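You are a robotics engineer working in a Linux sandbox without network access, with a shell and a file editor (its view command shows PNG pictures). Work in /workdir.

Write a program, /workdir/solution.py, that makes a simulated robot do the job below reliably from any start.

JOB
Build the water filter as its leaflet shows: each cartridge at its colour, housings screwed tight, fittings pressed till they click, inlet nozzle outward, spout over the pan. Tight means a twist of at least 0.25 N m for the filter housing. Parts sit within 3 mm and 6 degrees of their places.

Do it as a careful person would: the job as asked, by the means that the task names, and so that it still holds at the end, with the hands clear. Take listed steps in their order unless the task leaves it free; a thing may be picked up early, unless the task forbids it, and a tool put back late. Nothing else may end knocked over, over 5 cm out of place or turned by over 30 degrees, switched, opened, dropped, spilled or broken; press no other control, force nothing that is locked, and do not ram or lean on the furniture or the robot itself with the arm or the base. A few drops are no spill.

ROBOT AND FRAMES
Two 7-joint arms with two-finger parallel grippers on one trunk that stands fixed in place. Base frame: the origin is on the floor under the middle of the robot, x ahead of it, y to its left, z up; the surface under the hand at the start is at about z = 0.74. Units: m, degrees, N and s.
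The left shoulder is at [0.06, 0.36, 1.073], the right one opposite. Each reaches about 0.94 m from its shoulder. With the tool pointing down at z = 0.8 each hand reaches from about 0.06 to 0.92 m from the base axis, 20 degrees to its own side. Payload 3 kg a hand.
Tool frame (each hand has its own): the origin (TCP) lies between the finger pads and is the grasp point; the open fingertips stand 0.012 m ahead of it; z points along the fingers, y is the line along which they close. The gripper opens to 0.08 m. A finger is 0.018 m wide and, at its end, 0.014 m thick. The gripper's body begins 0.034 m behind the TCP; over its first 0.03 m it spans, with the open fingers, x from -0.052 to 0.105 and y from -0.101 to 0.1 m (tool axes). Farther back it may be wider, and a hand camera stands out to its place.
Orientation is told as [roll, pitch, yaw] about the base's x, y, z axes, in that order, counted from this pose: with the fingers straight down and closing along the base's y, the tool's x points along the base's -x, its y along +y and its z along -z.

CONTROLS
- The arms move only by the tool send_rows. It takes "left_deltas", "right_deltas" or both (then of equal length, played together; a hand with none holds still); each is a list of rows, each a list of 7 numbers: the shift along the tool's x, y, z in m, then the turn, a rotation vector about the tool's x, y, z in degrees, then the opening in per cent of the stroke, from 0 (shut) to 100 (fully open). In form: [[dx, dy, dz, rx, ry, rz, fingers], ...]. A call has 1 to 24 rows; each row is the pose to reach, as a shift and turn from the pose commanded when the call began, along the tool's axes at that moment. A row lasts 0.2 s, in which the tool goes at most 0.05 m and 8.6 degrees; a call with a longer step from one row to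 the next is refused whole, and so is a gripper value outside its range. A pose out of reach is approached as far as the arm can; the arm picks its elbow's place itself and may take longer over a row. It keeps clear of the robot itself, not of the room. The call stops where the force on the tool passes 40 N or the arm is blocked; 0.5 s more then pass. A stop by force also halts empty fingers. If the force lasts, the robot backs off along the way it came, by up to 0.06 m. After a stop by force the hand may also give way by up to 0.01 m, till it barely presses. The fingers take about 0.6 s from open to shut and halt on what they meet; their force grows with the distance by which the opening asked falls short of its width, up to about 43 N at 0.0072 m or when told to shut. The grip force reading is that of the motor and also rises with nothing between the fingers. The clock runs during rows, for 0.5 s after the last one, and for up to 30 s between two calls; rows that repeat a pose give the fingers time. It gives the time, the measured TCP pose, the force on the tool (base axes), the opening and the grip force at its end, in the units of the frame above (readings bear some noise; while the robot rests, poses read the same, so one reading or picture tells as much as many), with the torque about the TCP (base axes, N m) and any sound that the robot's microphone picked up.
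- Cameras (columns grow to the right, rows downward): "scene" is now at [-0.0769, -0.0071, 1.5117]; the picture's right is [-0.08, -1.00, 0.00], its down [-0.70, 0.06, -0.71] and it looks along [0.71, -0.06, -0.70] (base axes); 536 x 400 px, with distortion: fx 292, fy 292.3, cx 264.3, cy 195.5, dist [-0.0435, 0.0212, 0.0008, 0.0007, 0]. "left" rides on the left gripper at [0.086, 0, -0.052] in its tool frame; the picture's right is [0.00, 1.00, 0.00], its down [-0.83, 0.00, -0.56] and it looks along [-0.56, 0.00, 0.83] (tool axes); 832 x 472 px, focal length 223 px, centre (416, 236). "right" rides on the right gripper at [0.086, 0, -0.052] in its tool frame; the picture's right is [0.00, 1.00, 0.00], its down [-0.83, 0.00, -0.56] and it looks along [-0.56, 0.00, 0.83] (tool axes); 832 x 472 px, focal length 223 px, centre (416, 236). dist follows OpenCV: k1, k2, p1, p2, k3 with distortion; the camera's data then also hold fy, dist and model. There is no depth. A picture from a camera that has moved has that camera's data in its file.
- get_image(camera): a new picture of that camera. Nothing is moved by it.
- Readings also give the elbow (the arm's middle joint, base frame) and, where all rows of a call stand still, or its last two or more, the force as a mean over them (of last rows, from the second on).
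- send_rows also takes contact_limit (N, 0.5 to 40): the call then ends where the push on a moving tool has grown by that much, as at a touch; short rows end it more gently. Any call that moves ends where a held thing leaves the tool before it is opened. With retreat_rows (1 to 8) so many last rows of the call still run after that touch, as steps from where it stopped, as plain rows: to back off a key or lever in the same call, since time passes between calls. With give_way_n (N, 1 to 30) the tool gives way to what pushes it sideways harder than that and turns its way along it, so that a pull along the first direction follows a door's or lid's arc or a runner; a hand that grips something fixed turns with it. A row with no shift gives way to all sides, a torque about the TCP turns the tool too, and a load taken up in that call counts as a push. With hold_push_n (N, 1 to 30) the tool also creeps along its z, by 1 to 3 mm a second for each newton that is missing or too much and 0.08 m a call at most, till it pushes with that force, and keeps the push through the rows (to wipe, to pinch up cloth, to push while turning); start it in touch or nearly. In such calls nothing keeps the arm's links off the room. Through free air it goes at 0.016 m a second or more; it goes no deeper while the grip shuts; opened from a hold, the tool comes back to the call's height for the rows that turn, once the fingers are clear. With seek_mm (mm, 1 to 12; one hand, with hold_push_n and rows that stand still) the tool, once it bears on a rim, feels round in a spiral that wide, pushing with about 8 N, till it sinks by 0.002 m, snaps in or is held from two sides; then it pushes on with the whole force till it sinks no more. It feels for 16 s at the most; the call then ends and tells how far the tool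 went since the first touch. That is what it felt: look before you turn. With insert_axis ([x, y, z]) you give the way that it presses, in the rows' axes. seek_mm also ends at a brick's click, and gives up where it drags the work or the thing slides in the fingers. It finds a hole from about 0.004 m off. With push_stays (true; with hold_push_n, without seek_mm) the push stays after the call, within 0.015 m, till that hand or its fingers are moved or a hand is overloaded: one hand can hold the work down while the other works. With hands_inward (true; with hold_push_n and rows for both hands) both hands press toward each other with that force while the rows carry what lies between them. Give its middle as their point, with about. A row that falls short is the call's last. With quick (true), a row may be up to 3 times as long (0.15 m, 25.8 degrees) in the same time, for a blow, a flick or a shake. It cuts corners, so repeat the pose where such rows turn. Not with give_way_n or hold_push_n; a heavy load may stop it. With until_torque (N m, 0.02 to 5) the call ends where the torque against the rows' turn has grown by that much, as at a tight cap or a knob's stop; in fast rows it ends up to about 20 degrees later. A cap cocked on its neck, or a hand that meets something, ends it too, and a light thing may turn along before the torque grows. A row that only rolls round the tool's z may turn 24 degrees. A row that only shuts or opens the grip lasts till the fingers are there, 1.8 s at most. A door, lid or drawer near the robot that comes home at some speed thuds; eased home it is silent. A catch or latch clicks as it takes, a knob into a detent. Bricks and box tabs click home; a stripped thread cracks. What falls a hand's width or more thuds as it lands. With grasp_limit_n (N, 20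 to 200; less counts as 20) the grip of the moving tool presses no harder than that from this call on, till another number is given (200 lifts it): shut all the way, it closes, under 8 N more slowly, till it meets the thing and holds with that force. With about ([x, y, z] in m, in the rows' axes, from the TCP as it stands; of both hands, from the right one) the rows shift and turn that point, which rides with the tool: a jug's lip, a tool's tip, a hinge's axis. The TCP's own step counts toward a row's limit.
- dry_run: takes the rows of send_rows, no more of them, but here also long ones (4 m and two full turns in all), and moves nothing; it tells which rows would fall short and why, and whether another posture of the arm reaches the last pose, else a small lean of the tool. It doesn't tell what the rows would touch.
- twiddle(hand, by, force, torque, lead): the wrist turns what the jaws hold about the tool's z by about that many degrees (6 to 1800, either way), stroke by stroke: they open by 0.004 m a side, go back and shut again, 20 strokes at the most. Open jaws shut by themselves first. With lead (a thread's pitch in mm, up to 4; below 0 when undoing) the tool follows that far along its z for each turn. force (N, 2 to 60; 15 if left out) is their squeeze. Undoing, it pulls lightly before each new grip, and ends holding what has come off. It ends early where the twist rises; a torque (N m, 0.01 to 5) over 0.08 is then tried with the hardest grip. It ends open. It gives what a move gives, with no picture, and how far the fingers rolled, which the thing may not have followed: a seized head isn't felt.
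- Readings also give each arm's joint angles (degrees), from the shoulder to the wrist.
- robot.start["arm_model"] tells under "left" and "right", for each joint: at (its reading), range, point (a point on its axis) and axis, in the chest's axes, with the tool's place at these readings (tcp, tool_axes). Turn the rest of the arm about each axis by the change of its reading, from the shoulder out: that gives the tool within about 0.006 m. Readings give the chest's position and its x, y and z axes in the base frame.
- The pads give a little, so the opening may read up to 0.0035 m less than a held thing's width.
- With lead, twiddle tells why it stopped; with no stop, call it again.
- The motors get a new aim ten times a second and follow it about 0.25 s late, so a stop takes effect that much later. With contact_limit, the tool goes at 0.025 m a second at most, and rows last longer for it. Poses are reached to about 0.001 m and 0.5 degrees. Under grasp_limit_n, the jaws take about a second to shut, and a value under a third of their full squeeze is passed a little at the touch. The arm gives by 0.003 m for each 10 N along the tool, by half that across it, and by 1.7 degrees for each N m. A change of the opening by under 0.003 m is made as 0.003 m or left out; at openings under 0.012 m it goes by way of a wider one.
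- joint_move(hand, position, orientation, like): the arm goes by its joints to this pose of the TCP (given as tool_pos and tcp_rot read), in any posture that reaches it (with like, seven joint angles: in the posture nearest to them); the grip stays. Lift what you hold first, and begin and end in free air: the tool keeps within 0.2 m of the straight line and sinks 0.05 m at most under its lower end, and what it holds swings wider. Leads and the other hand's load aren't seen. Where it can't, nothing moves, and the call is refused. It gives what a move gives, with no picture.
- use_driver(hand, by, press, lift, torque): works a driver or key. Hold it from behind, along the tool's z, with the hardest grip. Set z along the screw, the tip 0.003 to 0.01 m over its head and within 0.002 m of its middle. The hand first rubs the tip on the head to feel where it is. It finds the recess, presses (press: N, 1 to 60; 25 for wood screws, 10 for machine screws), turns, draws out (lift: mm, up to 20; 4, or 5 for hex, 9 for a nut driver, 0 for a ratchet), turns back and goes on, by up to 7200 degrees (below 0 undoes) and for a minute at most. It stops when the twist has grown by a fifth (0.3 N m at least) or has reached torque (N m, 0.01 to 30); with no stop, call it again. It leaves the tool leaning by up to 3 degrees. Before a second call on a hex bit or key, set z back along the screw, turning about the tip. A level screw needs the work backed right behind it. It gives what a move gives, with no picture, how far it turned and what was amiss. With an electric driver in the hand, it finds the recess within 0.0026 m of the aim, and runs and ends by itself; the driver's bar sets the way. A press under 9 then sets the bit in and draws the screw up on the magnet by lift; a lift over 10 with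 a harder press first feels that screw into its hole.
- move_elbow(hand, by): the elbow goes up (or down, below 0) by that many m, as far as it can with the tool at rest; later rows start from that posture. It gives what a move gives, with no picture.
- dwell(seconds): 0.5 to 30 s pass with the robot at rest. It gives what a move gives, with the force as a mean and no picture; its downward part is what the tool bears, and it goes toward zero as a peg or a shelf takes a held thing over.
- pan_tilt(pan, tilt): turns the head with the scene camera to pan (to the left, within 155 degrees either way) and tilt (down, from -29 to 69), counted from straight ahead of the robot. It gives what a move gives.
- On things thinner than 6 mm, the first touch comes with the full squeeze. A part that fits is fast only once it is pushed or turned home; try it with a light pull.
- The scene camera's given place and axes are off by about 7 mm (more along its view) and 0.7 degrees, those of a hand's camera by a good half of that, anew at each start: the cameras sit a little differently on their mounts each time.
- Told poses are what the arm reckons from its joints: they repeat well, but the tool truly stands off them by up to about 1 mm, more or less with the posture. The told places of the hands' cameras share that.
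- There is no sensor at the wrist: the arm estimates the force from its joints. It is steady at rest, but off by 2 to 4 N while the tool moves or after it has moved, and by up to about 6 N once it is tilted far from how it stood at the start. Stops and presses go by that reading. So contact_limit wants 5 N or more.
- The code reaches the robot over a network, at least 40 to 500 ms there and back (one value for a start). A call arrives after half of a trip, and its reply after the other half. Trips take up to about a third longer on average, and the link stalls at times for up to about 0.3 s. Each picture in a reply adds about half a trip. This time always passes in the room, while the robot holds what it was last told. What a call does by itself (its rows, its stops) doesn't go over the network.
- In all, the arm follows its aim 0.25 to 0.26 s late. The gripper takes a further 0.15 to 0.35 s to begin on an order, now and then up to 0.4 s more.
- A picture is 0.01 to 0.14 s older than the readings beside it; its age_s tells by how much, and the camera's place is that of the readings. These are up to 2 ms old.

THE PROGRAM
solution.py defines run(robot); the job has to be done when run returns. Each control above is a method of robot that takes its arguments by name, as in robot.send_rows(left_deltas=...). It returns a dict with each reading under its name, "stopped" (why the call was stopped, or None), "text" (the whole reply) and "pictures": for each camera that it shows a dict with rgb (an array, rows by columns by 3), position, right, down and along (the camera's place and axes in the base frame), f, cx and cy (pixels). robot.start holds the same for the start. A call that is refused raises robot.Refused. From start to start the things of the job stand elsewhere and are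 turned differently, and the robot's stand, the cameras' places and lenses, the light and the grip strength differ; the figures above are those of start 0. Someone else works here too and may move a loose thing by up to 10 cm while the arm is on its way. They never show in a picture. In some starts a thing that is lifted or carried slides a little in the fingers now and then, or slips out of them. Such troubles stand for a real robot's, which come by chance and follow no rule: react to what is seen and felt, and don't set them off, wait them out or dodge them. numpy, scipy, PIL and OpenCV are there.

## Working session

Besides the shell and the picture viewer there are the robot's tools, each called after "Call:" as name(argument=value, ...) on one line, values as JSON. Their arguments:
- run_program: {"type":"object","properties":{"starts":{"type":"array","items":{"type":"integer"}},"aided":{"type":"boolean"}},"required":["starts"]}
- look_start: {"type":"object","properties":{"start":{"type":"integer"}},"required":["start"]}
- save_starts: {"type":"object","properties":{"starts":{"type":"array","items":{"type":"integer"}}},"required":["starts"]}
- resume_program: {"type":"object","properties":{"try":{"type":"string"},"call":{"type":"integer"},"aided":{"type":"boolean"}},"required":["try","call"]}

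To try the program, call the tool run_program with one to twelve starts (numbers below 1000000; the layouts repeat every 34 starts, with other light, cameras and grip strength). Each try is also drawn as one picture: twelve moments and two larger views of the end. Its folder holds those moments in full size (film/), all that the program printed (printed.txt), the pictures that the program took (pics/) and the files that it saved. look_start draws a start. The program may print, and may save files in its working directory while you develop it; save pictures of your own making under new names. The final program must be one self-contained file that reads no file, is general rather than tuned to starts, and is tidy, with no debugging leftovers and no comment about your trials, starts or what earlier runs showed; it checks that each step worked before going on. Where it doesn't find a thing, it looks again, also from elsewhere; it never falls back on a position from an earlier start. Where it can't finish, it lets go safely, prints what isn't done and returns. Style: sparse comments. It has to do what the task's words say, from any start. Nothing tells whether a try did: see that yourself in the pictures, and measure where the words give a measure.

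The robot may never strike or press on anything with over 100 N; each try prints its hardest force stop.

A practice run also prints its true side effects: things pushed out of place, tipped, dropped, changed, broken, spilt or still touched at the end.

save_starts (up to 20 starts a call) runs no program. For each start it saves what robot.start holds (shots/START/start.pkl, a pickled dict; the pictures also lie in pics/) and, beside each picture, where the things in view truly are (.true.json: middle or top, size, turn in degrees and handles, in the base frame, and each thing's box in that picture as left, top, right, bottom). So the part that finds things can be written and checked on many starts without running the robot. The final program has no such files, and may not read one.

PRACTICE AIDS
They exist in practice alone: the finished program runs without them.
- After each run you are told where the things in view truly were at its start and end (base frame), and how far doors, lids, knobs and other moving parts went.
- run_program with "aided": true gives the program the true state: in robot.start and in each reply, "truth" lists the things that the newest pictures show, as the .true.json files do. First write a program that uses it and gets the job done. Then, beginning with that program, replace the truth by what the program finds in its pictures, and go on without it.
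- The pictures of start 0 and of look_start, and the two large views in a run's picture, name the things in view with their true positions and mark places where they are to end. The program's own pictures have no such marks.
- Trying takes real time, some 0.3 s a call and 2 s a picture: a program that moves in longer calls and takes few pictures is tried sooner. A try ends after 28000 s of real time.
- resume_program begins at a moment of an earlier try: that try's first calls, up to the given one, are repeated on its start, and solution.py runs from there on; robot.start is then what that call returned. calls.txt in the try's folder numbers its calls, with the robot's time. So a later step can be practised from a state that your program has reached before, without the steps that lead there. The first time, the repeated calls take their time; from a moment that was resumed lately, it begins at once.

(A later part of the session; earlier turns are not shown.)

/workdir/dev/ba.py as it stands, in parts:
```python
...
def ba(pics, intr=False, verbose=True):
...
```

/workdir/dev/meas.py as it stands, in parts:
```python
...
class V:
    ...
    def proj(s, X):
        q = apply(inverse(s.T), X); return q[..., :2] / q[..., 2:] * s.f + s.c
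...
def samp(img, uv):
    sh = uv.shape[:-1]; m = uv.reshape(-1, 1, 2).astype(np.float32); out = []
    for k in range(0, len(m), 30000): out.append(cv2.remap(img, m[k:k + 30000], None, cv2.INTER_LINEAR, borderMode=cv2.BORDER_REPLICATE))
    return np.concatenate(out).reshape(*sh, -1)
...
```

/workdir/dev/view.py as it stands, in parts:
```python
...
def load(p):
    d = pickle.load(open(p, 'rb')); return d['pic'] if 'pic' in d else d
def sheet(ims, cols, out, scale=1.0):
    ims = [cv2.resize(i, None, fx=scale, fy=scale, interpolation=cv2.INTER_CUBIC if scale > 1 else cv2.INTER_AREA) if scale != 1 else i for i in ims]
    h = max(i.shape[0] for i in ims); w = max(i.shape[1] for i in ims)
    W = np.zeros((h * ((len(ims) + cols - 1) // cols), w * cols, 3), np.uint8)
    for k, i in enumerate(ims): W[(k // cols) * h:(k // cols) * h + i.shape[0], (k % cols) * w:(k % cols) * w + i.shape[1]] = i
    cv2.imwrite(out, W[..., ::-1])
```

```bash
cd /workdir && cat dev/arm0.py dev/view.py dev/ba.py dev/meas.py dev/m3.py dev/build0.sh dev/e1.py
```

```text
DOWN = frame(np.diag([-1.0, 1.0, -1.0]))

class Arm:
    def __init__(self, robot, side):
        self.robot, self.side = robot, side
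        self.opening = 0.08
        self.read(robot.start)
        self.aim = self.pose

    def read(self, reply):
        self.reply = reply
        R = Rotation.from_euler('xyz', reply[self.side + '_tcp_rot'], degrees=True).as_matrix()
        self.pose = frame(R, reply[self.side + '_tool_pos']) @ DOWN
        self.gap = reply[self.side + '_finger_gap']
        self.force = np.array(reply[self.side + '_contact_force'])
        self.q = np.array(reply[self.side + '_joint angles'])
        return reply

    def send(self, poses, **options):
        for k in range(0, len(poses), 24):
            steps = [inverse(self.aim) @ T for T in poses[k:k + 24]]
            rows = [[*map(float, S[:3, 3]), *map(float, np.degrees(rotvec(S))), float(np.clip(self.opening / 0.0008, 0, 100))] for S in steps]
            reply = self.read(self.robot.send_rows(**{self.side + '_deltas': rows}, **options))
            self.aim = poses[k:k + 24][-1]
            if reply['stopped'] or 'out of reach' in reply['text'] or 'hold_push_n' in options:
                self.aim = self.pose
                break
        return reply

    def move(self, *goals, step=0.04, **options):
        poses, a = [], self.aim
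        for b in goals:
            d, w = b[:3, 3] - a[:3, 3], rotvec(inverse(a) @ b)
            n = int(np.ceil(max(np.linalg.norm(d) / step, np.degrees(np.linalg.norm(w)) / 7, 1)))
            poses += [shift(d * k / n) @ a @ frame(Rotation.from_rotvec(w * k / n).as_matrix()) for k in range(1, n + 1)]
            a = b
        return self.send(poses, **options)

    def grip(self, opening, **o):
        self.opening = opening
        return self.send([self.aim], **o)

    def rest(self, s=0.5):
        return self.read(self.robot.dwell(seconds=s))

    def log(self, tag):
        r = self.reply; s = self.side
        keep = [l for l in r['text'].split('\n') if not (l.startswith(('left_', 'right_', 'chest', 'head', 'time_s')) or 'joints allow' in l)]
        LOG.write(f"{tag}: t={r['time_s']} p={r[s+'_tool_pos']} rot={r[s+'_tcp_rot']} F={r[s+'_contact_force']} M={r[s+'_ft_torque']} gap={self.gap} gf={r[s+'_grip_force']} q={self.q.round().astype(int).tolist()} {keep}\n"); LOG.flush()

    def pic(self, name):
        r = self.robot.get_image(camera=self.side)
        pickle.dump({'pic': r['pictures'][self.side], 'truth': r.get('truth'), 'pose': self.pose, 'gap': self.gap}, open(name + '.pkl', 'wb'))
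        return r

import pickle
LOG = open('log.txt', 'w')

def tool(p, yaw=0, pitch=0, heading=None):
    """yaw about z; pitch>0 raises the camera side"""
    return shift(p) @ turn(Z, yaw) @ turn(Y, pitch) @ DOWN

def travel(A, p, yaw, pitch, z=1.0):
    y0 = getattr(A, 'yaw', 0); p0 = getattr(A, 'pitch', 0); a = A.aim[:3, 3].copy(); b = np.array(p, float)
    top = lambda q: np.array([q[0], q[1], max(z, q[2])])
    G = [shift(top(a) - a) @ A.aim] + [tool(top(a) + (top(b) - top(a)) * t, y0 + (yaw - y0) * t, p0 + (pitch - p0) * t) for t in (0.25, 0.5, 0.75, 1)] + [tool(b, yaw, pitch)]
    A.yaw, A.pitch = yaw, pitch
    return A.move(*G)

def look(A, target, dist, yaw, tilt, name, z=0.85):
    T = tool((0, 0, 0), yaw, 34.26 - tilt)
    p = np.array(target) - T[:3, :3] @ (np.array([-0.563, 0, 0.8265]) * dist + [0.086, 0, -0.052])
    travel(A, p, yaw, 34.26 - tilt, z); A.rest(); A.pic(name)
import pickle, numpy as np, cv2
def load(p):
    d = pickle.load(open(p, 'rb')); return d['pic'] if 'pic' in d else d
def sheet(ims, cols, out, scale=1.0):
    ims = [cv2.resize(i, None, fx=scale, fy=scale, interpolation=cv2.INTER_CUBIC if scale > 1 else cv2.INTER_AREA) if scale != 1 else i for i in ims]
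    h = max(i.shape[0] for i in ims); w = max(i.shape[1] for i in ims)
    W = np.zeros((h * ((len(ims) + cols - 1) // cols), w * cols, 3), np.uint8)
    for k, i in enumerate(ims): W[(k // cols) * h:(k // cols) * h + i.shape[0], (k % cols) * w:(k % cols) * w + i.shape[1]] = i
    cv2.imwrite(out, W[..., ::-1])
import numpy as np, cv2, pickle, glob, sys
from scipy.spatial.transform import Rotation as Rot
from scipy.optimize import least_squares
from view import load
def camRT(P, d=np.zeros(6)):
    R = np.stack([P['right'], P['down'], P['along']], 1); u, _, vt = np.linalg.svd(R); R = u @ vt
    return R @ Rot.from_rotvec(d[3:6]).as_matrix(), P['position'] + R @ d[:3]
def mask():
    m = np.full((472, 832), 255, np.uint8); m[425:] = 0
    cv2.fillPoly(m, [np.array([[275, 292], [345, 292], [345, 370], [290, 440], [165, 440], [190, 385]])], 0)
    cv2.fillPoly(m, [np.array([[575, 292], [505, 292], [505, 370], [570, 440], [715, 440], [680, 380]])], 0)
    return m
def ba(pics, intr=False, verbose=True):
    sift = cv2.SIFT_create(3000, contrastThreshold=0.02)
    F = [sift.detectAndCompute(cv2.cvtColor(P['rgb'], cv2.COLOR_RGB2GRAY), mask()) for P in pics]
    M = []
    bf = cv2.BFMatcher()
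    for i in range(len(pics)):
        for j in range(i + 1, len(pics)):
            for a, b in bf.knnMatch(F[i][1], F[j][1], k=2):
                if a.distance < 0.7 * b.distance: M.append((i, j, *F[i][0][a.queryIdx].pt, *F[j][0][a.trainIdx].pt))
    M = np.array(M); I, J = M[:, 0].astype(int), M[:, 1].astype(int)
    def res(x, sel=slice(None)):
        RT = [camRT(P, x) for P in pics]; R = np.array([r for r, _ in RT]); T = np.array([t for _, t in RT])
        f, cx, cy, k1 = 223.4 + x[6], 415.5 + x[7], 235.5 + x[8], x[9]
        def ray(uv, K):
            n = (uv - [cx, cy]) / f; n = n * (1 + k1 * (n ** 2).sum(1))[:, None]
            return np.einsum('nij,nj->ni', R[K], np.c_[n, np.ones(len(n))])
        a, b = ray(M[sel, 2:4], I[sel]), ray(M[sel, 4:6], J[sel]); t = T[J[sel]] - T[I[sel]]
        e = np.einsum('ni,ni->n', np.cross(a, b), t)
        la = np.einsum('nij,ni->nj', R[I[sel]], np.cross(b, t))[:, :2]; lb = np.einsum('nij,ni->nj', R[J[sel]], np.cross(t, a))[:, :2]
        return f * e / np.sqrt((la ** 2).sum(1) + (lb ** 2).sum(1))
    x = np.zeros(10); n = 10 if intr else 6
    for th in (12, 3, 1.5, 1.0):
        sel = np.abs(res(x)) < th
        s = least_squares(lambda y: res(np.r_[y, x[n:]], sel), x[:n], loss='soft_l1', f_scale=th / 4, x_scale=[1e-3] * 6 + [1, 1, 1, 1e-3][:n - 6])
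        x[:n] = s.x
    C = np.linalg.inv(s.jac.T @ s.jac) * np.mean(s.fun ** 2)
    if verbose: print(sel.sum(), len(M), 'rms', np.sqrt(np.mean(s.fun ** 2)).round(3), 't mm', (x[:3] * 1e3).round(2), 'r deg', np.degrees(x[3:6]).round(3), x[6:].round(4), 'sd', (np.sqrt(np.diag(C))[:3] * 1e3).round(2), np.sqrt(np.diag(C))[6:].round(4))
    return x
if __name__ == '__main__':
    for c in 'LR':
        pics = [load(f) for f in sorted(glob.glob(f'../runs/003_start1/{c}[01]*.pkl'))]
        ba(pics); ba(pics, True)
from geom import *
from view import *
import ba, glob
class V:
    def __init__(s, P, d=np.zeros(6)):
        s.rgb = P['rgb']; R, t = ba.camRT(P, d); s.T = frame(R, t); s.eye = t; s.f = 223.4; s.c = np.array([415.75, 235.75])
        s.g = cv2.GaussianBlur(s.rgb.astype(np.float32), (0, 0), 0.6) / 120
    def proj(s, X):
        q = apply(inverse(s.T), X); return q[..., :2] / q[..., 2:] * s.f + s.c
    def ray(s, uv):
        uv = np.atleast_2d(uv); return np.c_[(uv - s.c) / s.f, np.ones(len(uv))] @ s.T[:3, :3].T
    def plane(s, uv, z):
        r = s.ray(uv); return s.eye + r * ((z - s.eye[2]) / r[:, 2:])
def samp(img, uv):
    sh = uv.shape[:-1]; m = uv.reshape(-1, 1, 2).astype(np.float32); out = []
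    for k in range(0, len(m), 30000): out.append(cv2.remap(img, m[k:k + 30000], None, cv2.INTER_LINEAR, borderMode=cv2.BORDER_REPLICATE))
    return np.concatenate(out).reshape(*sh, -1)
def ortho(v, z, x0, x1, y0, y1, res=0.0005):
    xs = np.arange(x1, x0, -res); ys = np.arange(y1, y0, -res)
    P = np.stack([*np.meshgrid(xs, ys, indexing='ij'), np.full((len(xs), len(ys)), z)], -1)
    return cv2.remap(v.rgb, v.proj(P).astype(np.float32), None, cv2.INTER_CUBIC)
def visible(sh, v, step, T=np.eye(4)):
    eye = apply(inverse(T), v.eye); P, D = sh.outline(eye, step)
    t, _ = sh.cast(eye, P - eye, 1e-4); ok = (t > 1 - 1e-3) & (sh.distances(P).min(0) > -1e-4)
    return apply(T, P[ok]), D[ok] @ T[:3, :3].T, ok
def draw(v, sh, T=np.eye(4), sc=3, size=None, step=0.001, centre=None, flip=True):
    P, D, _ = visible(sh, v, step, T); uv = v.proj(P)
    c = (uv.min(0) + uv.max(0)) / 2 if centre is None else v.proj(np.array(centre))
    size = size or (int(np.ptp(uv[:, 0]) * sc + 40), int(np.ptp(uv[:, 1]) * sc + 40))
    s = -sc if flip else sc
    M = np.array([[s, 0, size[0] / 2 - s * c[0]], [0, s, size[1] / 2 - s * c[1]]])
    im = cv2.warpAffine(v.rgb, M, size, flags=cv2.INTER_CUBIC)
    for u in np.round(uv @ M[:, :2].T + M[:, 2]).astype(int):
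        if 0 <= u[0] < size[0] and 0 <= u[1] < size[1]: im[u[1], u[0]] = (0, 255, 0)
    return im
MASK = ba.mask()
def fitdims(make, x0, views, free, step=0.002, ranges=(4, 3, 2, 1.5, 1.5, 1.5), mask=MASK, th=0.06):
    """make(dict)->(Shape,T); numeric jacobian of the nearest outline point"""
    x = dict(x0)
    for rg in ranges:
        sh, T = make(x); Js, rs, ws = [], [], []
        pert = [make({**x, k: x[k] + 1e-3}) for k in free]
        for v in views:
            eye = apply(inverse(T), v.eye); P, D, ok = visible(sh, v, step, T)
            if not len(P): continue
            uv = v.proj(P); tg = unit(v.proj(P + D * 1e-4) - uv); n = np.c_[-tg[:, 1], tg[:, 0]]
            ins = (uv[:, 0] > 6) & (uv[:, 0] < 825) & (uv[:, 1] > 6) & (uv[:, 1] < 465) & (apply(inverse(v.T), P)[:, 2] > 0.02)
            if mask is not None: ins[ins] = mask[uv[ins, 1].astype(int), uv[ins, 0].astype(int)] > 0
            s = np.arange(-rg - 0.5, rg + 0.51, 0.25); L = uv[:, None] + n[:, None] * s[None, :, None]
            g = np.linalg.norm(samp(v.g, L + n[:, None] * 0.5) - samp(v.g, L - n[:, None] * 0.5), axis=-1)
            pk = (g[:, 1:-1] >= g[:, 2:]) & (g[:, 1:-1] >= g[:, :-2]); sc = g[:, 1:-1] * pk * np.exp(-s[1:-1] ** 2 / (2 * rg ** 2))
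            k = sc.argmax(1) + 1; i = np.arange(len(k)); gm = sc.max(1)
            off = s[k] + 0.25 * (g[i, k - 1] - g[i, k + 1]) / (2 * (g[i, k - 1] - 2 * g[i, k] + g[i, k + 1]) - 1e-9)
            J = []
            for sh2, T2 in pert:
                P2 = sh2.outline(apply(inverse(T2), v.eye), step)[0]
                J.append(((v.proj(apply(T2, P2[ok])) - uv) * n).sum(1) / 1e-3 if len(P2) == len(ok) else 0 * off)
            good = ins & (gm > th); Js.append(np.array(J).T[good]); rs.append(off[good]); ws.append(np.minimum(gm[good], 0.3))
        J, r, w0 = np.vstack(Js), np.concatenate(rs), np.concatenate(ws); d = np.zeros(len(free))
        for _ in range(8):
            w = w0 / (1 + ((r - J @ d) / (rg / 4)) ** 2); H = J.T @ (J * w[:, None]) + np.eye(len(free)) * 0.02; d = np.linalg.solve(H, J.T @ (w * r))
        for k, dd in zip(free, d): x[k] += dd
    print('n', len(r), 'med', np.median(np.abs(r)).round(2), {k: round(float(x[k]), 2) for k in free})
    return x
from meas import *
import os
def views(c):
    pics=[load(f) for f in sorted(glob.glob(f'../runs/003_start1/{c}[01][0-9].pkl'))+sorted(glob.glob(f'../runs/005_start1/{c}[0-9].pkl'))]
    fn=f'/workdir/dev/d1{c}.pkl'
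    if not os.path.exists(fn): pickle.dump(ba.ba(pics),open(fn,'wb'))
    d=pickle.load(open(fn,'rb')); return [V(P,d) for P in pics]
L,R=views('L'),views('R')
def cloud(vs):
    sift = cv2.SIFT_create(3000, contrastThreshold=0.02); F=[sift.detectAndCompute(cv2.cvtColor(v.rgb,cv2.COLOR_RGB2GRAY),MASK) for v in vs]; out=[]
    for i in range(len(vs)):
        for j in range(i):
            for a,b in cv2.BFMatcher().knnMatch(F[i][1],F[j][1],k=2):
                if a.distance<0.7*b.distance:
                    r1,r2=unit(vs[i].ray(F[i][0][a.queryIdx].pt)[0]),unit(vs[j].ray(F[j][0][a.trainIdx].pt)[0])
                    if angle(r1,r2)<12: continue
                    t=np.linalg.lstsq(np.c_[r1,-r2],vs[j].eye-vs[i].eye,rcond=None)[0]; p,q=vs[i].eye+t[0]*r1,vs[j].eye+t[1]*r2
                    if np.linalg.norm(p-q)<0.0007: out.append((p+q)/2)
    return np.array(out)
def planeview(v,o,a,b,ar,br,res,tick):
    A=np.arange(*ar,res*np.sign(ar[1]-ar[0]));B=np.arange(*br,res*np.sign(br[1]-br[0]))
    P=np.array(o)+(A[None,:,None]*a+B[:,None,None]*b)/1e3
    im=cv2.remap(v.rgb,v.proj(P).astype(np.float32),None,cv2.INTER_CUBIC)
    for u in range(-1000,1000,tick):
        if min(ar)<u<max(ar): c=int(abs(u-ar[0])/res); im[::6,c]=(0,255,0); cv2.putText(im,str(u),(c-10,im.shape[0]-4),0,0.35,(0,255,0))
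        if min(br)<u<max(br): c=int(abs(u-br[0])/res); im[c,::6]=(0,255,0); cv2.putText(im,str(u),(0,c),0,0.35,(0,255,0))
    return im
C=np.array([0.6275,-0.005,0])
if __name__=='__main__':
    P=np.vstack([cloud(L),cloud(R)]); P=P[(P[:,0]>0.86)&(P[:,0]<1.05)&(abs(P[:,1])<0.55)&(P[:,2]>0.75)]
    for _ in range(4):
        A=np.c_[np.ones(len(P)),P[:,1],P[:,2]-0.74]; k=np.linalg.lstsq(A,P[:,0],rcond=None)[0]; e=A@k-P[:,0]; P=P[abs(e)<2*e.std()]
    print(len(P),k,np.degrees(np.arctan(k[2])),e.std(),P.max(0),P.min(0))
    a=planeview(L[9],(k[0],-0.005,0.74),Y,np.array([k[2],0,1]),(620,-620),(300,-10),0.8,50)
    b=planeview(R[9],C,Y,Z,(-380,-700),(900,730),0.5,20)
    c=planeview(R[13],C+[0,0,0.85],Y,X,(-380,-750),(300,-100),1,50)
    d=planeview(L[9],C+[0.135,0,0],Y,Z,(-120,-330),(960,740),0.5,20)
    sheet([a,np.hstack([b[:340],c[:340],d[:340]])],1,'/tmp/a.png')
#!/bin/bash
cd /workdir/dev; cat geom.py arm0.py $1 > ../solution.py

def transfer(A, name, p, yaw, pitch, op, dest, yaw2, dz):
    A.opening = op
    travel(A, np.array(p) + [0, 0, 0.06], yaw, pitch); A.rest(); A.pic(name + '_pre')
    A.move(tool(p, yaw, pitch), step=0.01, contact_limit=8); A.log(name + ' down')
    A.grip(0); A.log(name + ' grip')
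    travel(A, [*dest, 0.85], yaw2, pitch); A.rest(); A.log(name + ' held'); A.pic(name + '_held')
    A.move(tool([*dest, p[2] + dz + 0.01], yaw2, pitch)); A.move(tool([*dest, p[2] + dz], yaw2, pitch), step=0.005, contact_limit=6); A.log(name + ' set')
    A.grip(op); A.move(tool([*dest, 0.85], yaw2, pitch)); A.opening = 0.08
    for k, (y, t) in enumerate([(0, 10), (60, 50), (-60, 50), (0, 60)]):
        look(A, [*dest, 0.75], 0.135, y, t, f'{name}_{k}')

def run(robot):
    L, R = Arm(robot, 'left'), Arm(robot, 'right')
    travel(R, [0.35, -0.45, 1.05], 0, 0)
    transfer(L, 'link', [0.797, 0.0245, 0.764], -184, 20, 0.066, (0.42, 0.25), -60, -0.009)
    travel(L, [0.35, 0.45, 1.05], 0, 0)
    transfer(R, 'stopper', [0.803, -0.047, 0.764], 139, 25, 0.03, (0.42, 0.05), 40, -0.009)
    transfer(R, 'elbow', [0.703, -0.290, 0.764], -25, 0, 0.045, (0.42, -0.08), 0, -0.009)
    transfer(R, 'knob', [0.825, -0.387, 0.758], 180, 25, 0.045, (0.42, -0.34), 60, 0)
    for k, (tg, d, y, t) in enumerate([((0.74, -0.187, 0.86), 0.2, 80, 60), ((0.74, -0.187, 0.86), 0.2, 45, 60), ((0.76, -0.187, 0.8), 0.22, 30, 50), ((0.763, -0.335, 0.76), 0.15, 20, 55), ((0.678, -0.37, 0.76), 0.14, 0, 60), ((0.6, -0.25, 0.76), 0.14, 0, 40)]):
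        look(R, tg, d, y, t, f'misc{k}', z=1.0)
```

View /workdir/start0/pics/000_scene.png

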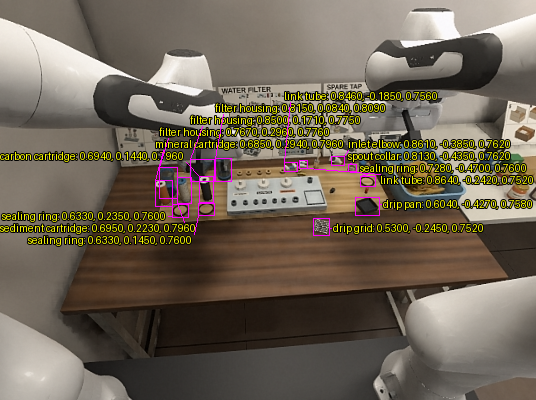

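```bash
cd /workdir/dev && cat > /tmp/s.py <<'E'
import sys; sys.path.insert(0,'/workdir/dev')
from view import *
ims=[load(f'../runs/005_start0/{n}.pkl')['rgb'][::-1,::-1] if n in('L0','L1','L2','R0','R1','R2') else load(f'../runs/005_start0/{n}.pkl')['rgb'] for n in ['L0','L2','L3','L4','R3','R4']]
sheet(ims,2,'/tmp/a.png')
E
python /tmp/s.py; ls ../runs/006_start1 ../runs/003_start1; python - <<'E'
import pickle
d=pickle.load(open('/workdir/shots/0/start.pkl','rb'))
print(d.keys()); print(d['arm_model'])
E
```

```text
../runs/003_start1:
G-45.pkl
G-90.pkl
G0.pkl
G45.pkl
G90.pkl
Gfront.pkl
L00.pkl
L01.pkl
L02.pkl
L03.pkl
L04.pkl
L05.pkl
L06.pkl
L07.pkl
L08.pkl
L09.pkl
L10.pkl
L11.pkl
L12.pkl
L13.pkl
Lg0.pkl
Lg20.pkl
Lg50.pkl
R00.pkl
R01.pkl
R02.pkl
R03.pkl
R04.pkl
R05.pkl
R06.pkl
R07.pkl
R08.pkl
R09.pkl
calls.txt
film
film.png
pics
printed.txt
solution.py

../runs/006_start1:
calls.txt
elbow_0.pkl
elbow_1.pkl
elbow_2.pkl
elbow_3.pkl
elbow_held.pkl
elbow_pre.pkl
film
film.png
knob_0.pkl
knob_1.pkl
knob_2.pkl
knob_3.pkl
knob_held.pkl
knob_pre.pkl
link_0.pkl
link_1.pkl
link_2.pkl
link_3.pkl
link_held.pkl
link_pre.pkl
log.txt
misc0.pkl
misc1.pkl
misc2.pkl
misc3.pkl
misc4.pkl
misc5.pkl
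pics
printed.txt
solution.py
stopper_0.pkl
stopper_1.pkl
stopper_2.pkl
stopper_3.pkl
stopper_held.pkl
stopper_pre.pkl
dict_keys(['stopped', 'text', 'time_s', 'left_tool_pos', 'left_tcp_rot', 'left_contact_force', 'left_ft_torque', 'left_finger_gap', 'left_grip_force', 'left_joint angles', 'left_elbow', 'right_tool_pos', 'right_tcp_rot', 'right_contact_force', 'right_ft_torque', 'right_finger_gap', 'right_grip_force', 'right_joint angles', 'right_elbow', 'chest position', 'chest axes', 'head pan, tilt', 'pictures', 'arm_model'])
{'left': {'at': [21.49, -1.68, 7.92, 125.44, 0.29, 56.24, 29.27], 'range': [[-164.0, 164.0], [-99.0, 99.0], [-164.0, 164.0], [6.0, 174.0], [-164.0, 164.0], [-33.0, 179.0], [-209.0, 119.0]], 'point': [[0.06, 0.36, 0.0], [0.06, 0.36, 0.0], [0.0514, 0.3634, 0.3159], [0.1232, 0.3229, 0.3183], [0.4415, 0.1441, 0.1734], [0.4415, 0.1441, 0.1734], [0.5182, 0.1011, 0.0663]], 'axis': [[0.0, 0.0, -1.0], [0.3664, 0.9305, 0.0], [0.0273, -0.0108, -0.9996], [0.4911, 0.8711, 0.004], [-0.7252, 0.4062, 0.5559], [0.4886, 0.8725, -0.0002], [0.0003, 0.0, 1.0]], 'slides': [False, False, False, False, False, False, False], 'tcp': [0.5182, 0.1011, -0.0337], 'tool_axes': [[-1.0, -0.0004, 0.0003], [-0.0004, 1.0, 0.0], [-0.0003, 0.0, -1.0]]}, 'right': {'at': [0.36, -19.3, -0.13, 133.8, -0.04, 65.51, 0.24], 'range': [[-164.0, 164.0], [-99.0, 99.0], [-164.0, 164.0], [6.0, 174.0], [-164.0, 164.0], [-33.0, 179.0], [-209.0, 119.0]], 'point': [[0.06, -0.36, 0.0], [0.06, -0.36, 0.0], [-0.0444, -0.3607, 0.2982], [0.0334, -0.3604, 0.3255], [0.4171, -0.3587, 0.2414], [0.4171, -0.3587, 0.2414], [0.505, -0.3583, 0.1343]], 'axis': [[0.0, 0.0, 1.0], [-0.0063, 1.0, 0.0], [-0.3305, -0.0021, 0.9438], [-0.0041, 1.0, 0.0008], [0.91, 0.004, -0.4147], [-0.0044, 1.0, 0.0001], [-0.0002, 0.0001, -1.0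]], 'slides': [False, False, False, False, False, False, False], 'tcp': [0.505, -0.3583, 0.0343], 'tool_axes': [[-1.0, -0.0002, 0.0002], [-0.0002, 1.0, 0.0001], [-0.0002, 0.0001, -1.0]]}}
```

View /tmp/a.png

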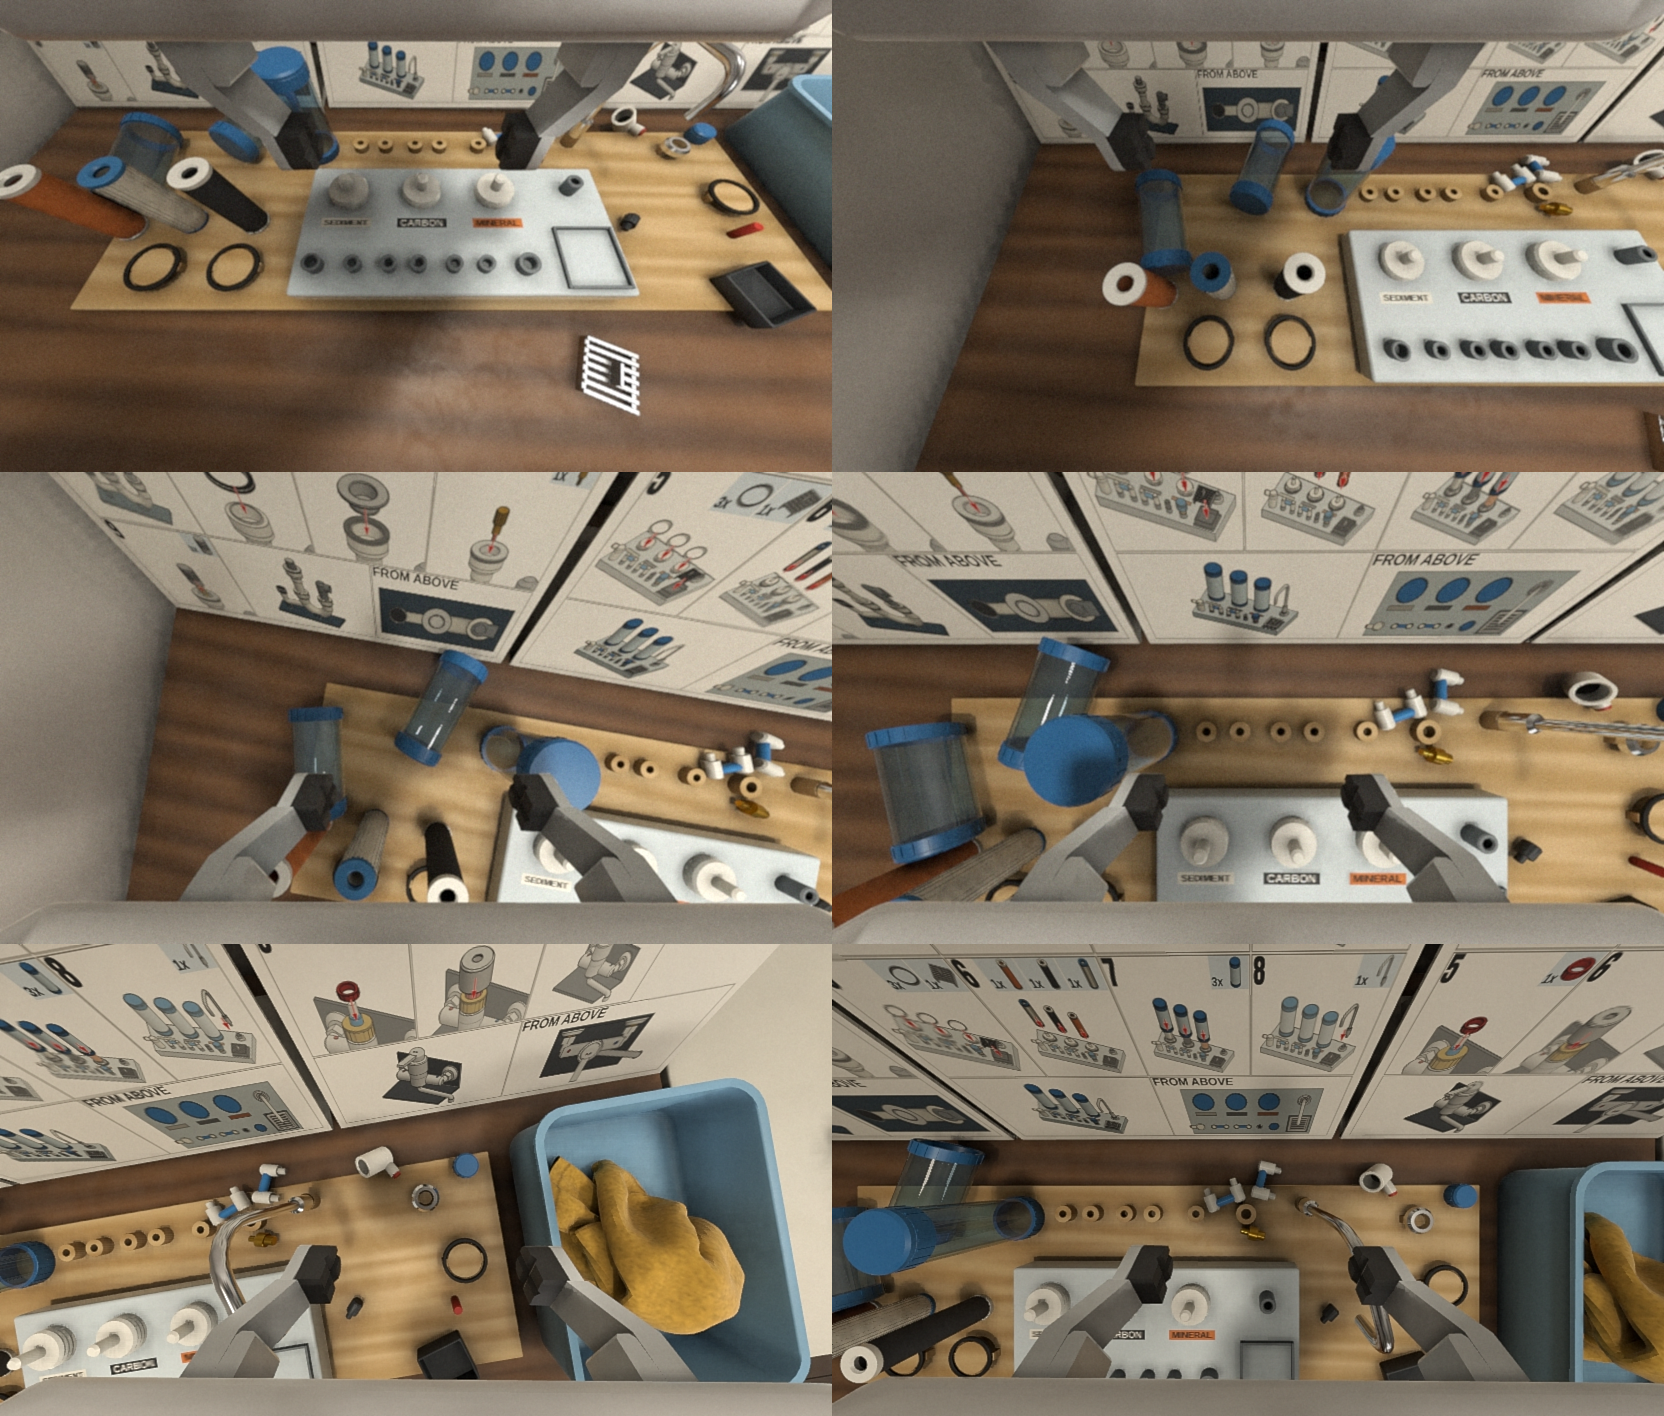

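```bash
cd /workdir/dev && cat > data.py <<'E'
from meas import *
import os
SETS={int(d.split('start')[1]):d for d in sorted(glob.glob('/workdir/runs/00[45]_start*')) if os.path.exists(d+'/R4.pkl')}
def survey(s):
    d=SETS[s]; st=pickle.load(open(d+'/start.pkl','rb')); out={}
    for c in 'LR':
        pics=[load(f'{d}/{c}{k}.pkl') for k in range(5)]; fn=f'/workdir/dev/cache/he{s}{c}.pkl'
        if not os.path.exists(fn): pickle.dump(ba.ba(pics),open(fn,'wb'))
        x=pickle.load(open(fn,'rb')); out[c]=[V(P,x) for P in pics]
    return st,out
E
mkdir -p cache; cat > /tmp/s.py <<'E'
import sys; sys.path.insert(0,'/workdir/dev')
from data import *
print(sorted(SETS))
for s in sorted(SETS):
    st,vs=survey(s)
    if s==0: print(type(st), st.keys() if isinstance(st,dict) else len(st))
E
time python /tmp/s.py; sed -n 1,60p ../runs/005_start0/solution.py | tail -30
```

```text
[0, 1, 2, 3, 4, 5, 8, 10, 14, 15]
333 652 rms 0.368 t mm [-3.34  1.82 -0.02] r deg [ 0.177 -0.071 -0.058] [0. 0. 0. 0.] sd [0.1  0.17 0.37] []
172 454 rms 0.34 t mm [-5.06  2.17  2.18] r deg [-0.122 -0.431 -0.06 ] [0. 0. 0. 0.] sd [0.2  0.28 0.45] []
<class 'dict'> dict_keys(['truth', 'C'])
287 570 rms 0.342 t mm [ 0.98 -1.58  0.67] r deg [0.039 0.524 0.099] [0. 0. 0. 0.] sd [0.11 0.18 0.4 ] []
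146 367 rms 0.367 t mm [1.95 0.98 4.05] r deg [0.123 0.085 0.207] [0. 0. 0. 0.] sd [0.26 0.45 0.72] []
264 518 rms 0.308 t mm [-0.94 -0.81 -0.99] r deg [-0.272 -0.124 -0.422] [0. 0. 0. 0.] sd [0.1  0.15 0.33] []
183 444 rms 0.391 t mm [-3.7   8.77 -4.07] r deg [ 0.472 -0.353 -0.005] [0. 0. 0. 0.] sd [0.31 0.7  0.83] []
313 631 rms 0.295 t mm [-4.83  0.01  0.64] r deg [-0.196 -0.011  0.202] [0. 0. 0. 0.] sd [0.08 0.13 0.28] []
155 376 rms 0.379 t mm [-4.57  1.73  7.97] r deg [-0.34   0.225  0.288] [0. 0. 0. 0.] sd [0.23 0.35 0.62] []
355 651 rms 0.334 t mm [-1.72 -1.18 -3.13] r deg [ 0.018 -0.252  0.585] [0. 0. 0. 0.] sd [0.09 0.18 0.3 ] []
101 276 rms 0.317 t mm [-2.31 -0.1   7.01] r deg [ 0.053  0.39  -0.269] [0. 0. 0. 0.] sd [0.27 0.38 0.54] []
205 371 rms 0.306 t mm [-1.6   0.22  0.45] r deg [ 0.114 -0.4    0.165] [0. 0. 0. 0.] sd [0.11 0.18 0.38] []
192 503 rms 0.361 t mm [1.59 0.12 6.92] r deg [-0.017 -0.013 -0.121] [0. 0. 0. 0.] sd [0.21 0.32 0.5 ] []
257 532 rms 0.412 t mm [-2.05 -5.13  2.91] r deg [0.11  0.281 0.032] [0. 0. 0. 0.] sd [0.13 0.26 0.57] []
140 347 rms 0.357 t mm [ 5.23 -1.73  2.42] r deg [-0.233 -0.26  -0.047] [0. 0. 0. 0.] sd [0.24 0.36 0.61] []
278 610 rms 0.345 t mm [-2.74  1.47 -1.46] r deg [ 0.078 -0.246 -0.182] [0. 0. 0. 0.] sd [0.1  0.17 0.4 ] []
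177 497 rms 0.359 t mm [-1.1   1.07  0.05] r deg [-0.139 -0.157  0.269] [0. 0. 0. 0.] sd [0.23 0.46 0.66] []
298 545 rms 0.287 t mm [-0.6  -4.46  2.23] r deg [-0.228  0.116 -0.08 ] [0. 0. 0. 0.] sd [0.08 0.13 0.27] []
148 425 rms 0.371 t mm [ 1.22  3.62 -2.06] r deg [ 0.492 -0.105  0.259] [0. 0. 0. 0.] sd [0.27 0.44 0.58] []
239 457 rms 0.28 t mm [ 3.2  -0.01 -4.66] r deg [-0.096 -0.272  0.2  ] [0. 0. 0. 0.] sd [0.11 0.18 0.32] []
140 398 rms 0.349 t mm [ 2.88  2.6  -0.07] r deg [ 0.121  0.247 -0.137] [0. 0. 0. 0.] sd [0.31 0.4  0.72] []
            part = rows[:24]
            r = s.robot.send_rows(**{s.side + '_deltas': part}, **kw)
            s.read(r)
            if r['stopped']:
                print('stopped', r['stopped']); s.p, s.R = s.mp.copy(), s.mR.copy(); return r
            s.p = s.p + s.R @ np.array(part[-1][:3]); s.R = s.R @ Rot.from_rotvec(part[-1][3:6], degrees=True).as_matrix()
            if len(rows) <= 24: return r
    def pic(s, name=None):
        r = s.robot.get_image(camera=s.side)
        P = r['pictures'][s.side]
        if name:
            pickle.dump({'pic': P, 'truth': r.get('truth'), 'text': r['text']}, open(name + '.pkl', 'wb'))
        return P

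def cam(A, c, yaw, tilt, name):
    R = Rot.from_euler('z', yaw, degrees=True).as_matrix() @ rpy(0, 34.26 - tilt, 0)
    p = np.array(c) - R @ np.array([0.086, 0, -0.052])
    if abs(yaw - A.yaw) > 100:
        A.move((p + A.p) / 2 + [0, 0, 0.03], rpy(0, 0, (yaw + A.yaw) / 2))
    A.yaw = yaw
    r = A.move(p, R)
    A.robot.dwell(seconds=0.5)
    A.pic(name)

def run(robot):
    L, Rr = Arm(robot, 'left'), Arm(robot, 'right')
    L.yaw = Rr.yaw = 0
    col = [t for t in robot.start['truth'] if t['name'] == 'spout collar'][0]['centre']
    C = np.array([col[0] - 0.135, col[1] + 0.33, 0])
    pickle.dump({'truth': robot.start['truth'], 'C': C}, open('start.pkl', 'wb'))
real	0m10.182s
user	0m14.516s
sys	0m0.874s
```

```bash
cd /workdir/dev && cat > /tmp/s.py <<'E'
import sys; sys.path.insert(0,'/workdir/dev')
from data import *
for s in sorted(SETS):
    st,vs=survey(s); C=st['C']
    for c in 'LR':
        out=[]
        for v in vs[c]:
            g=np.stack(np.meshgrid(np.arange(-0.035,-0.01,0.004),np.arange(-0.07,0.15,0.005)),-1).reshape(-1,2)
            P=C+np.c_[g,np.full(len(g),0.78)]; uv=v.proj(P); ok=(uv[:,0]>0)&(uv[:,0]<831)&(uv[:,1]>0)&(uv[:,1]<471)
            ok[ok]=MASK[uv[ok,1].astype(int),uv[ok,0].astype(int)]>0
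            m=np.median(samp(v.rgb,uv[ok]),0).astype(int) if ok.sum()>10 else np.zeros(3,int)
            out.append('%3d,%3d,%3d'%tuple(m)+' b%3d,%3d,%3d'%tuple(np.median(v.rgb[445:465,300:530].reshape(-1,3),0)))
        print(s,c,' | '.join(out))
ims=[]
for s in sorted(SETS):
    st,vs=survey(s); ims.append(vs['R'][4].rgb[130:430,100:700])
sheet(ims,3,'/tmp/a.png')
E
time python /tmp/s.py
```

```text
0 L 140,141,137 b103, 95, 86 | 205,208,201 b 88, 78, 68 | 213,216,209 b113,106, 98 | 233,237,228 b134,127,115 | 216,220,213 b147,140,128
0 R 133,133,125 b 91, 82, 72 | 191,192,180 b147,137,125 | 171,171,161 b142,136,127 |   0,  0,  0 b158,149,136 | 177,177,167 b125,117,104
1 L 162,166,160 b135,123,109 | 222,227,222 b108, 96, 83 | 231,236,231 b130,119,104 |   0,  0,  0 b130,122,108 | 235,240,234 b149,142,128
1 R 120,124,119 b109,101, 88 | 190,197,188 b126,116,101 | 176,183,174 b113,103, 89 |   0,  0,  0 b139,132,116 | 213,221,212 b150,143,126
2 L 139,139,129 b117,107, 95 | 211,211,200 b 98, 85, 72 | 226,226,215 b121,111, 98 | 220,219,207 b124,115,100 | 232,232,221 b148,139,122
2 R 126,127,118 b111,105, 94 | 190,191,178 b143,138,124 | 182,183,170 b138,134,123 |   0,  0,  0 b155,149,134 | 196,198,184 b153,147,131
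3 L 129,131,127 b120,112,107 | 201,205,200 b 97, 87, 77 | 222,226,220 b140,133,128 | 211,214,209 b125,118,110 | 208,212,208 b139,133,123
3 R 119,118,111 b 98, 87, 80 | 175,174,165 b119,107, 96 | 192,191,181 b145,133,127 |   0,  0,  0 b138,128,115 | 176,175,165 b129,120,108
4 L 178,176,171 b152,143,141 | 250,248,243 b129,115,104 | 231,230,227 b154,145,140 | 226,225,222 b142,132,123 | 230,231,228 b161,152,143
4 R 177,176,175 b222,207,195 | 183,185,188 b160,149,140 | 189,191,193 b201,189,180 |   0,  0,  0 b147,107, 82 | 200,200,203 b161,150,132
5 L 155,155,149 b124,116,109 | 227,227,223 b112,100, 88 | 220,221,216 b140,133,126 |   0,  0,  0 b130,123,112 | 222,224,220 b149,142,130
5 R 160,156,150 b194,179,159 | 192,189,182 b152,139,124 | 186,183,176 b143,129,118 |   0,  0,  0 b150,112, 86 | 227,223,215 b164,153,139
8 L 139,139,145 b189,177,173 | 216,217,230 b210,197,193 | 212,212,224 b181,169,165 |   0,  0,  0 b105, 78, 63 |   0,  0,  0 b171,172,183
8 R 124,126,129 b 96, 87, 82 | 174,179,185 b127,117,111 | 154,158,163 b120,110,105 |   0,  0,  0 b135,128,122 | 177,182,190 b129,121,116
10 L 119,122,126 b107, 99, 98 | 221,222,224 b 92, 81, 74 | 204,204,205 b103, 96, 95 | 227,227,228 b120,113,109 | 233,234,235 b151,144,139
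10 R 107,113,119 b 84, 78, 78 | 212,218,224 b131,125,127 | 205,211,218 b130,127,131 |   0,  0,  0 b146,143,143 | 205,210,217 b131,127,126
14 L 116,114,106 b147,137,121 | 191,186,175 b145,133,118 | 200,196,184 b150,137,120 |   0,  0,  0 b 96, 70, 49 |   0,  0,  0 b127,117,104
14 R 134,126,113 b111, 96, 84 | 189,178,164 b146,130,114 | 191,180,166 b155,140,127 |   0,  0,  0 b162,145,127 | 189,178,164 b143,127,110
15 L 124,130,132 b113,110,108 | 171,178,182 b 92, 86, 80 | 218,228,232 b123,120,117 | 114,112,107 b110,108,103 | 135,139,140 b134,132,129
15 R 121,127,130 b 96, 94, 93 | 174,184,191 b104,101, 98 | 178,188,196 b107,106,106 |   0,  0,  0 b141,141,139 | 184,194,202 b136,135,132
real	0m0.921s
user	0m0.978s
sys	0m0.140s
```

View /tmp/a.png

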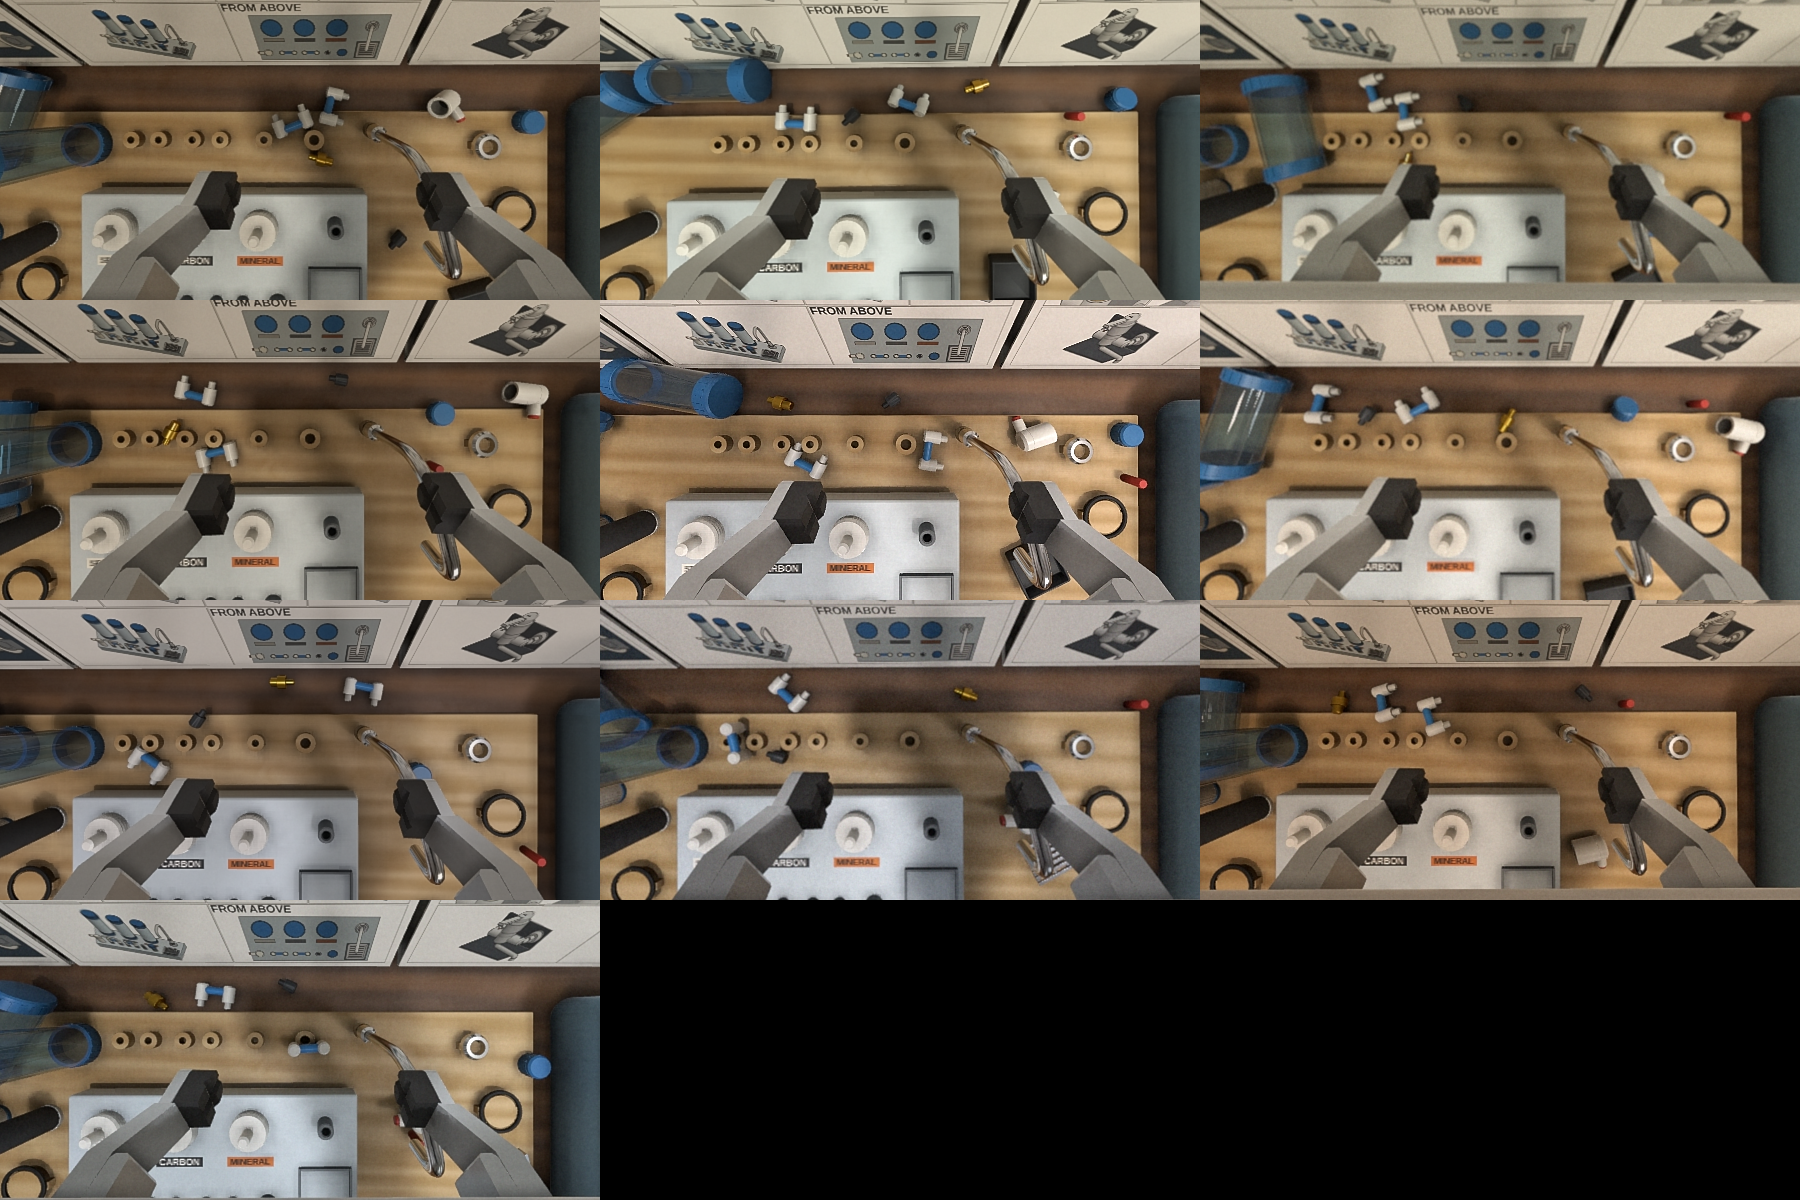

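```bash
cd /workdir/dev && cat > /tmp/s.py <<'E'
import sys; sys.path.insert(0,'/workdir/dev')
from view import *
d='../runs/006_start1/'
ims=[load(d+f'misc{k}.pkl')['rgb'][::-1,::-1][40:440,166:666] for k in range(6)]
ims+=[cv2.resize(load(d+f'link_{k}.pkl')['rgb'][::-1,::-1][136:296,316:516],(500,400),interpolation=cv2.INTER_CUBIC) for k in (0,1,'held')]
sheet(ims,3,'/tmp/a.png')
E
python /tmp/s.py
```

```text
(no output)
```

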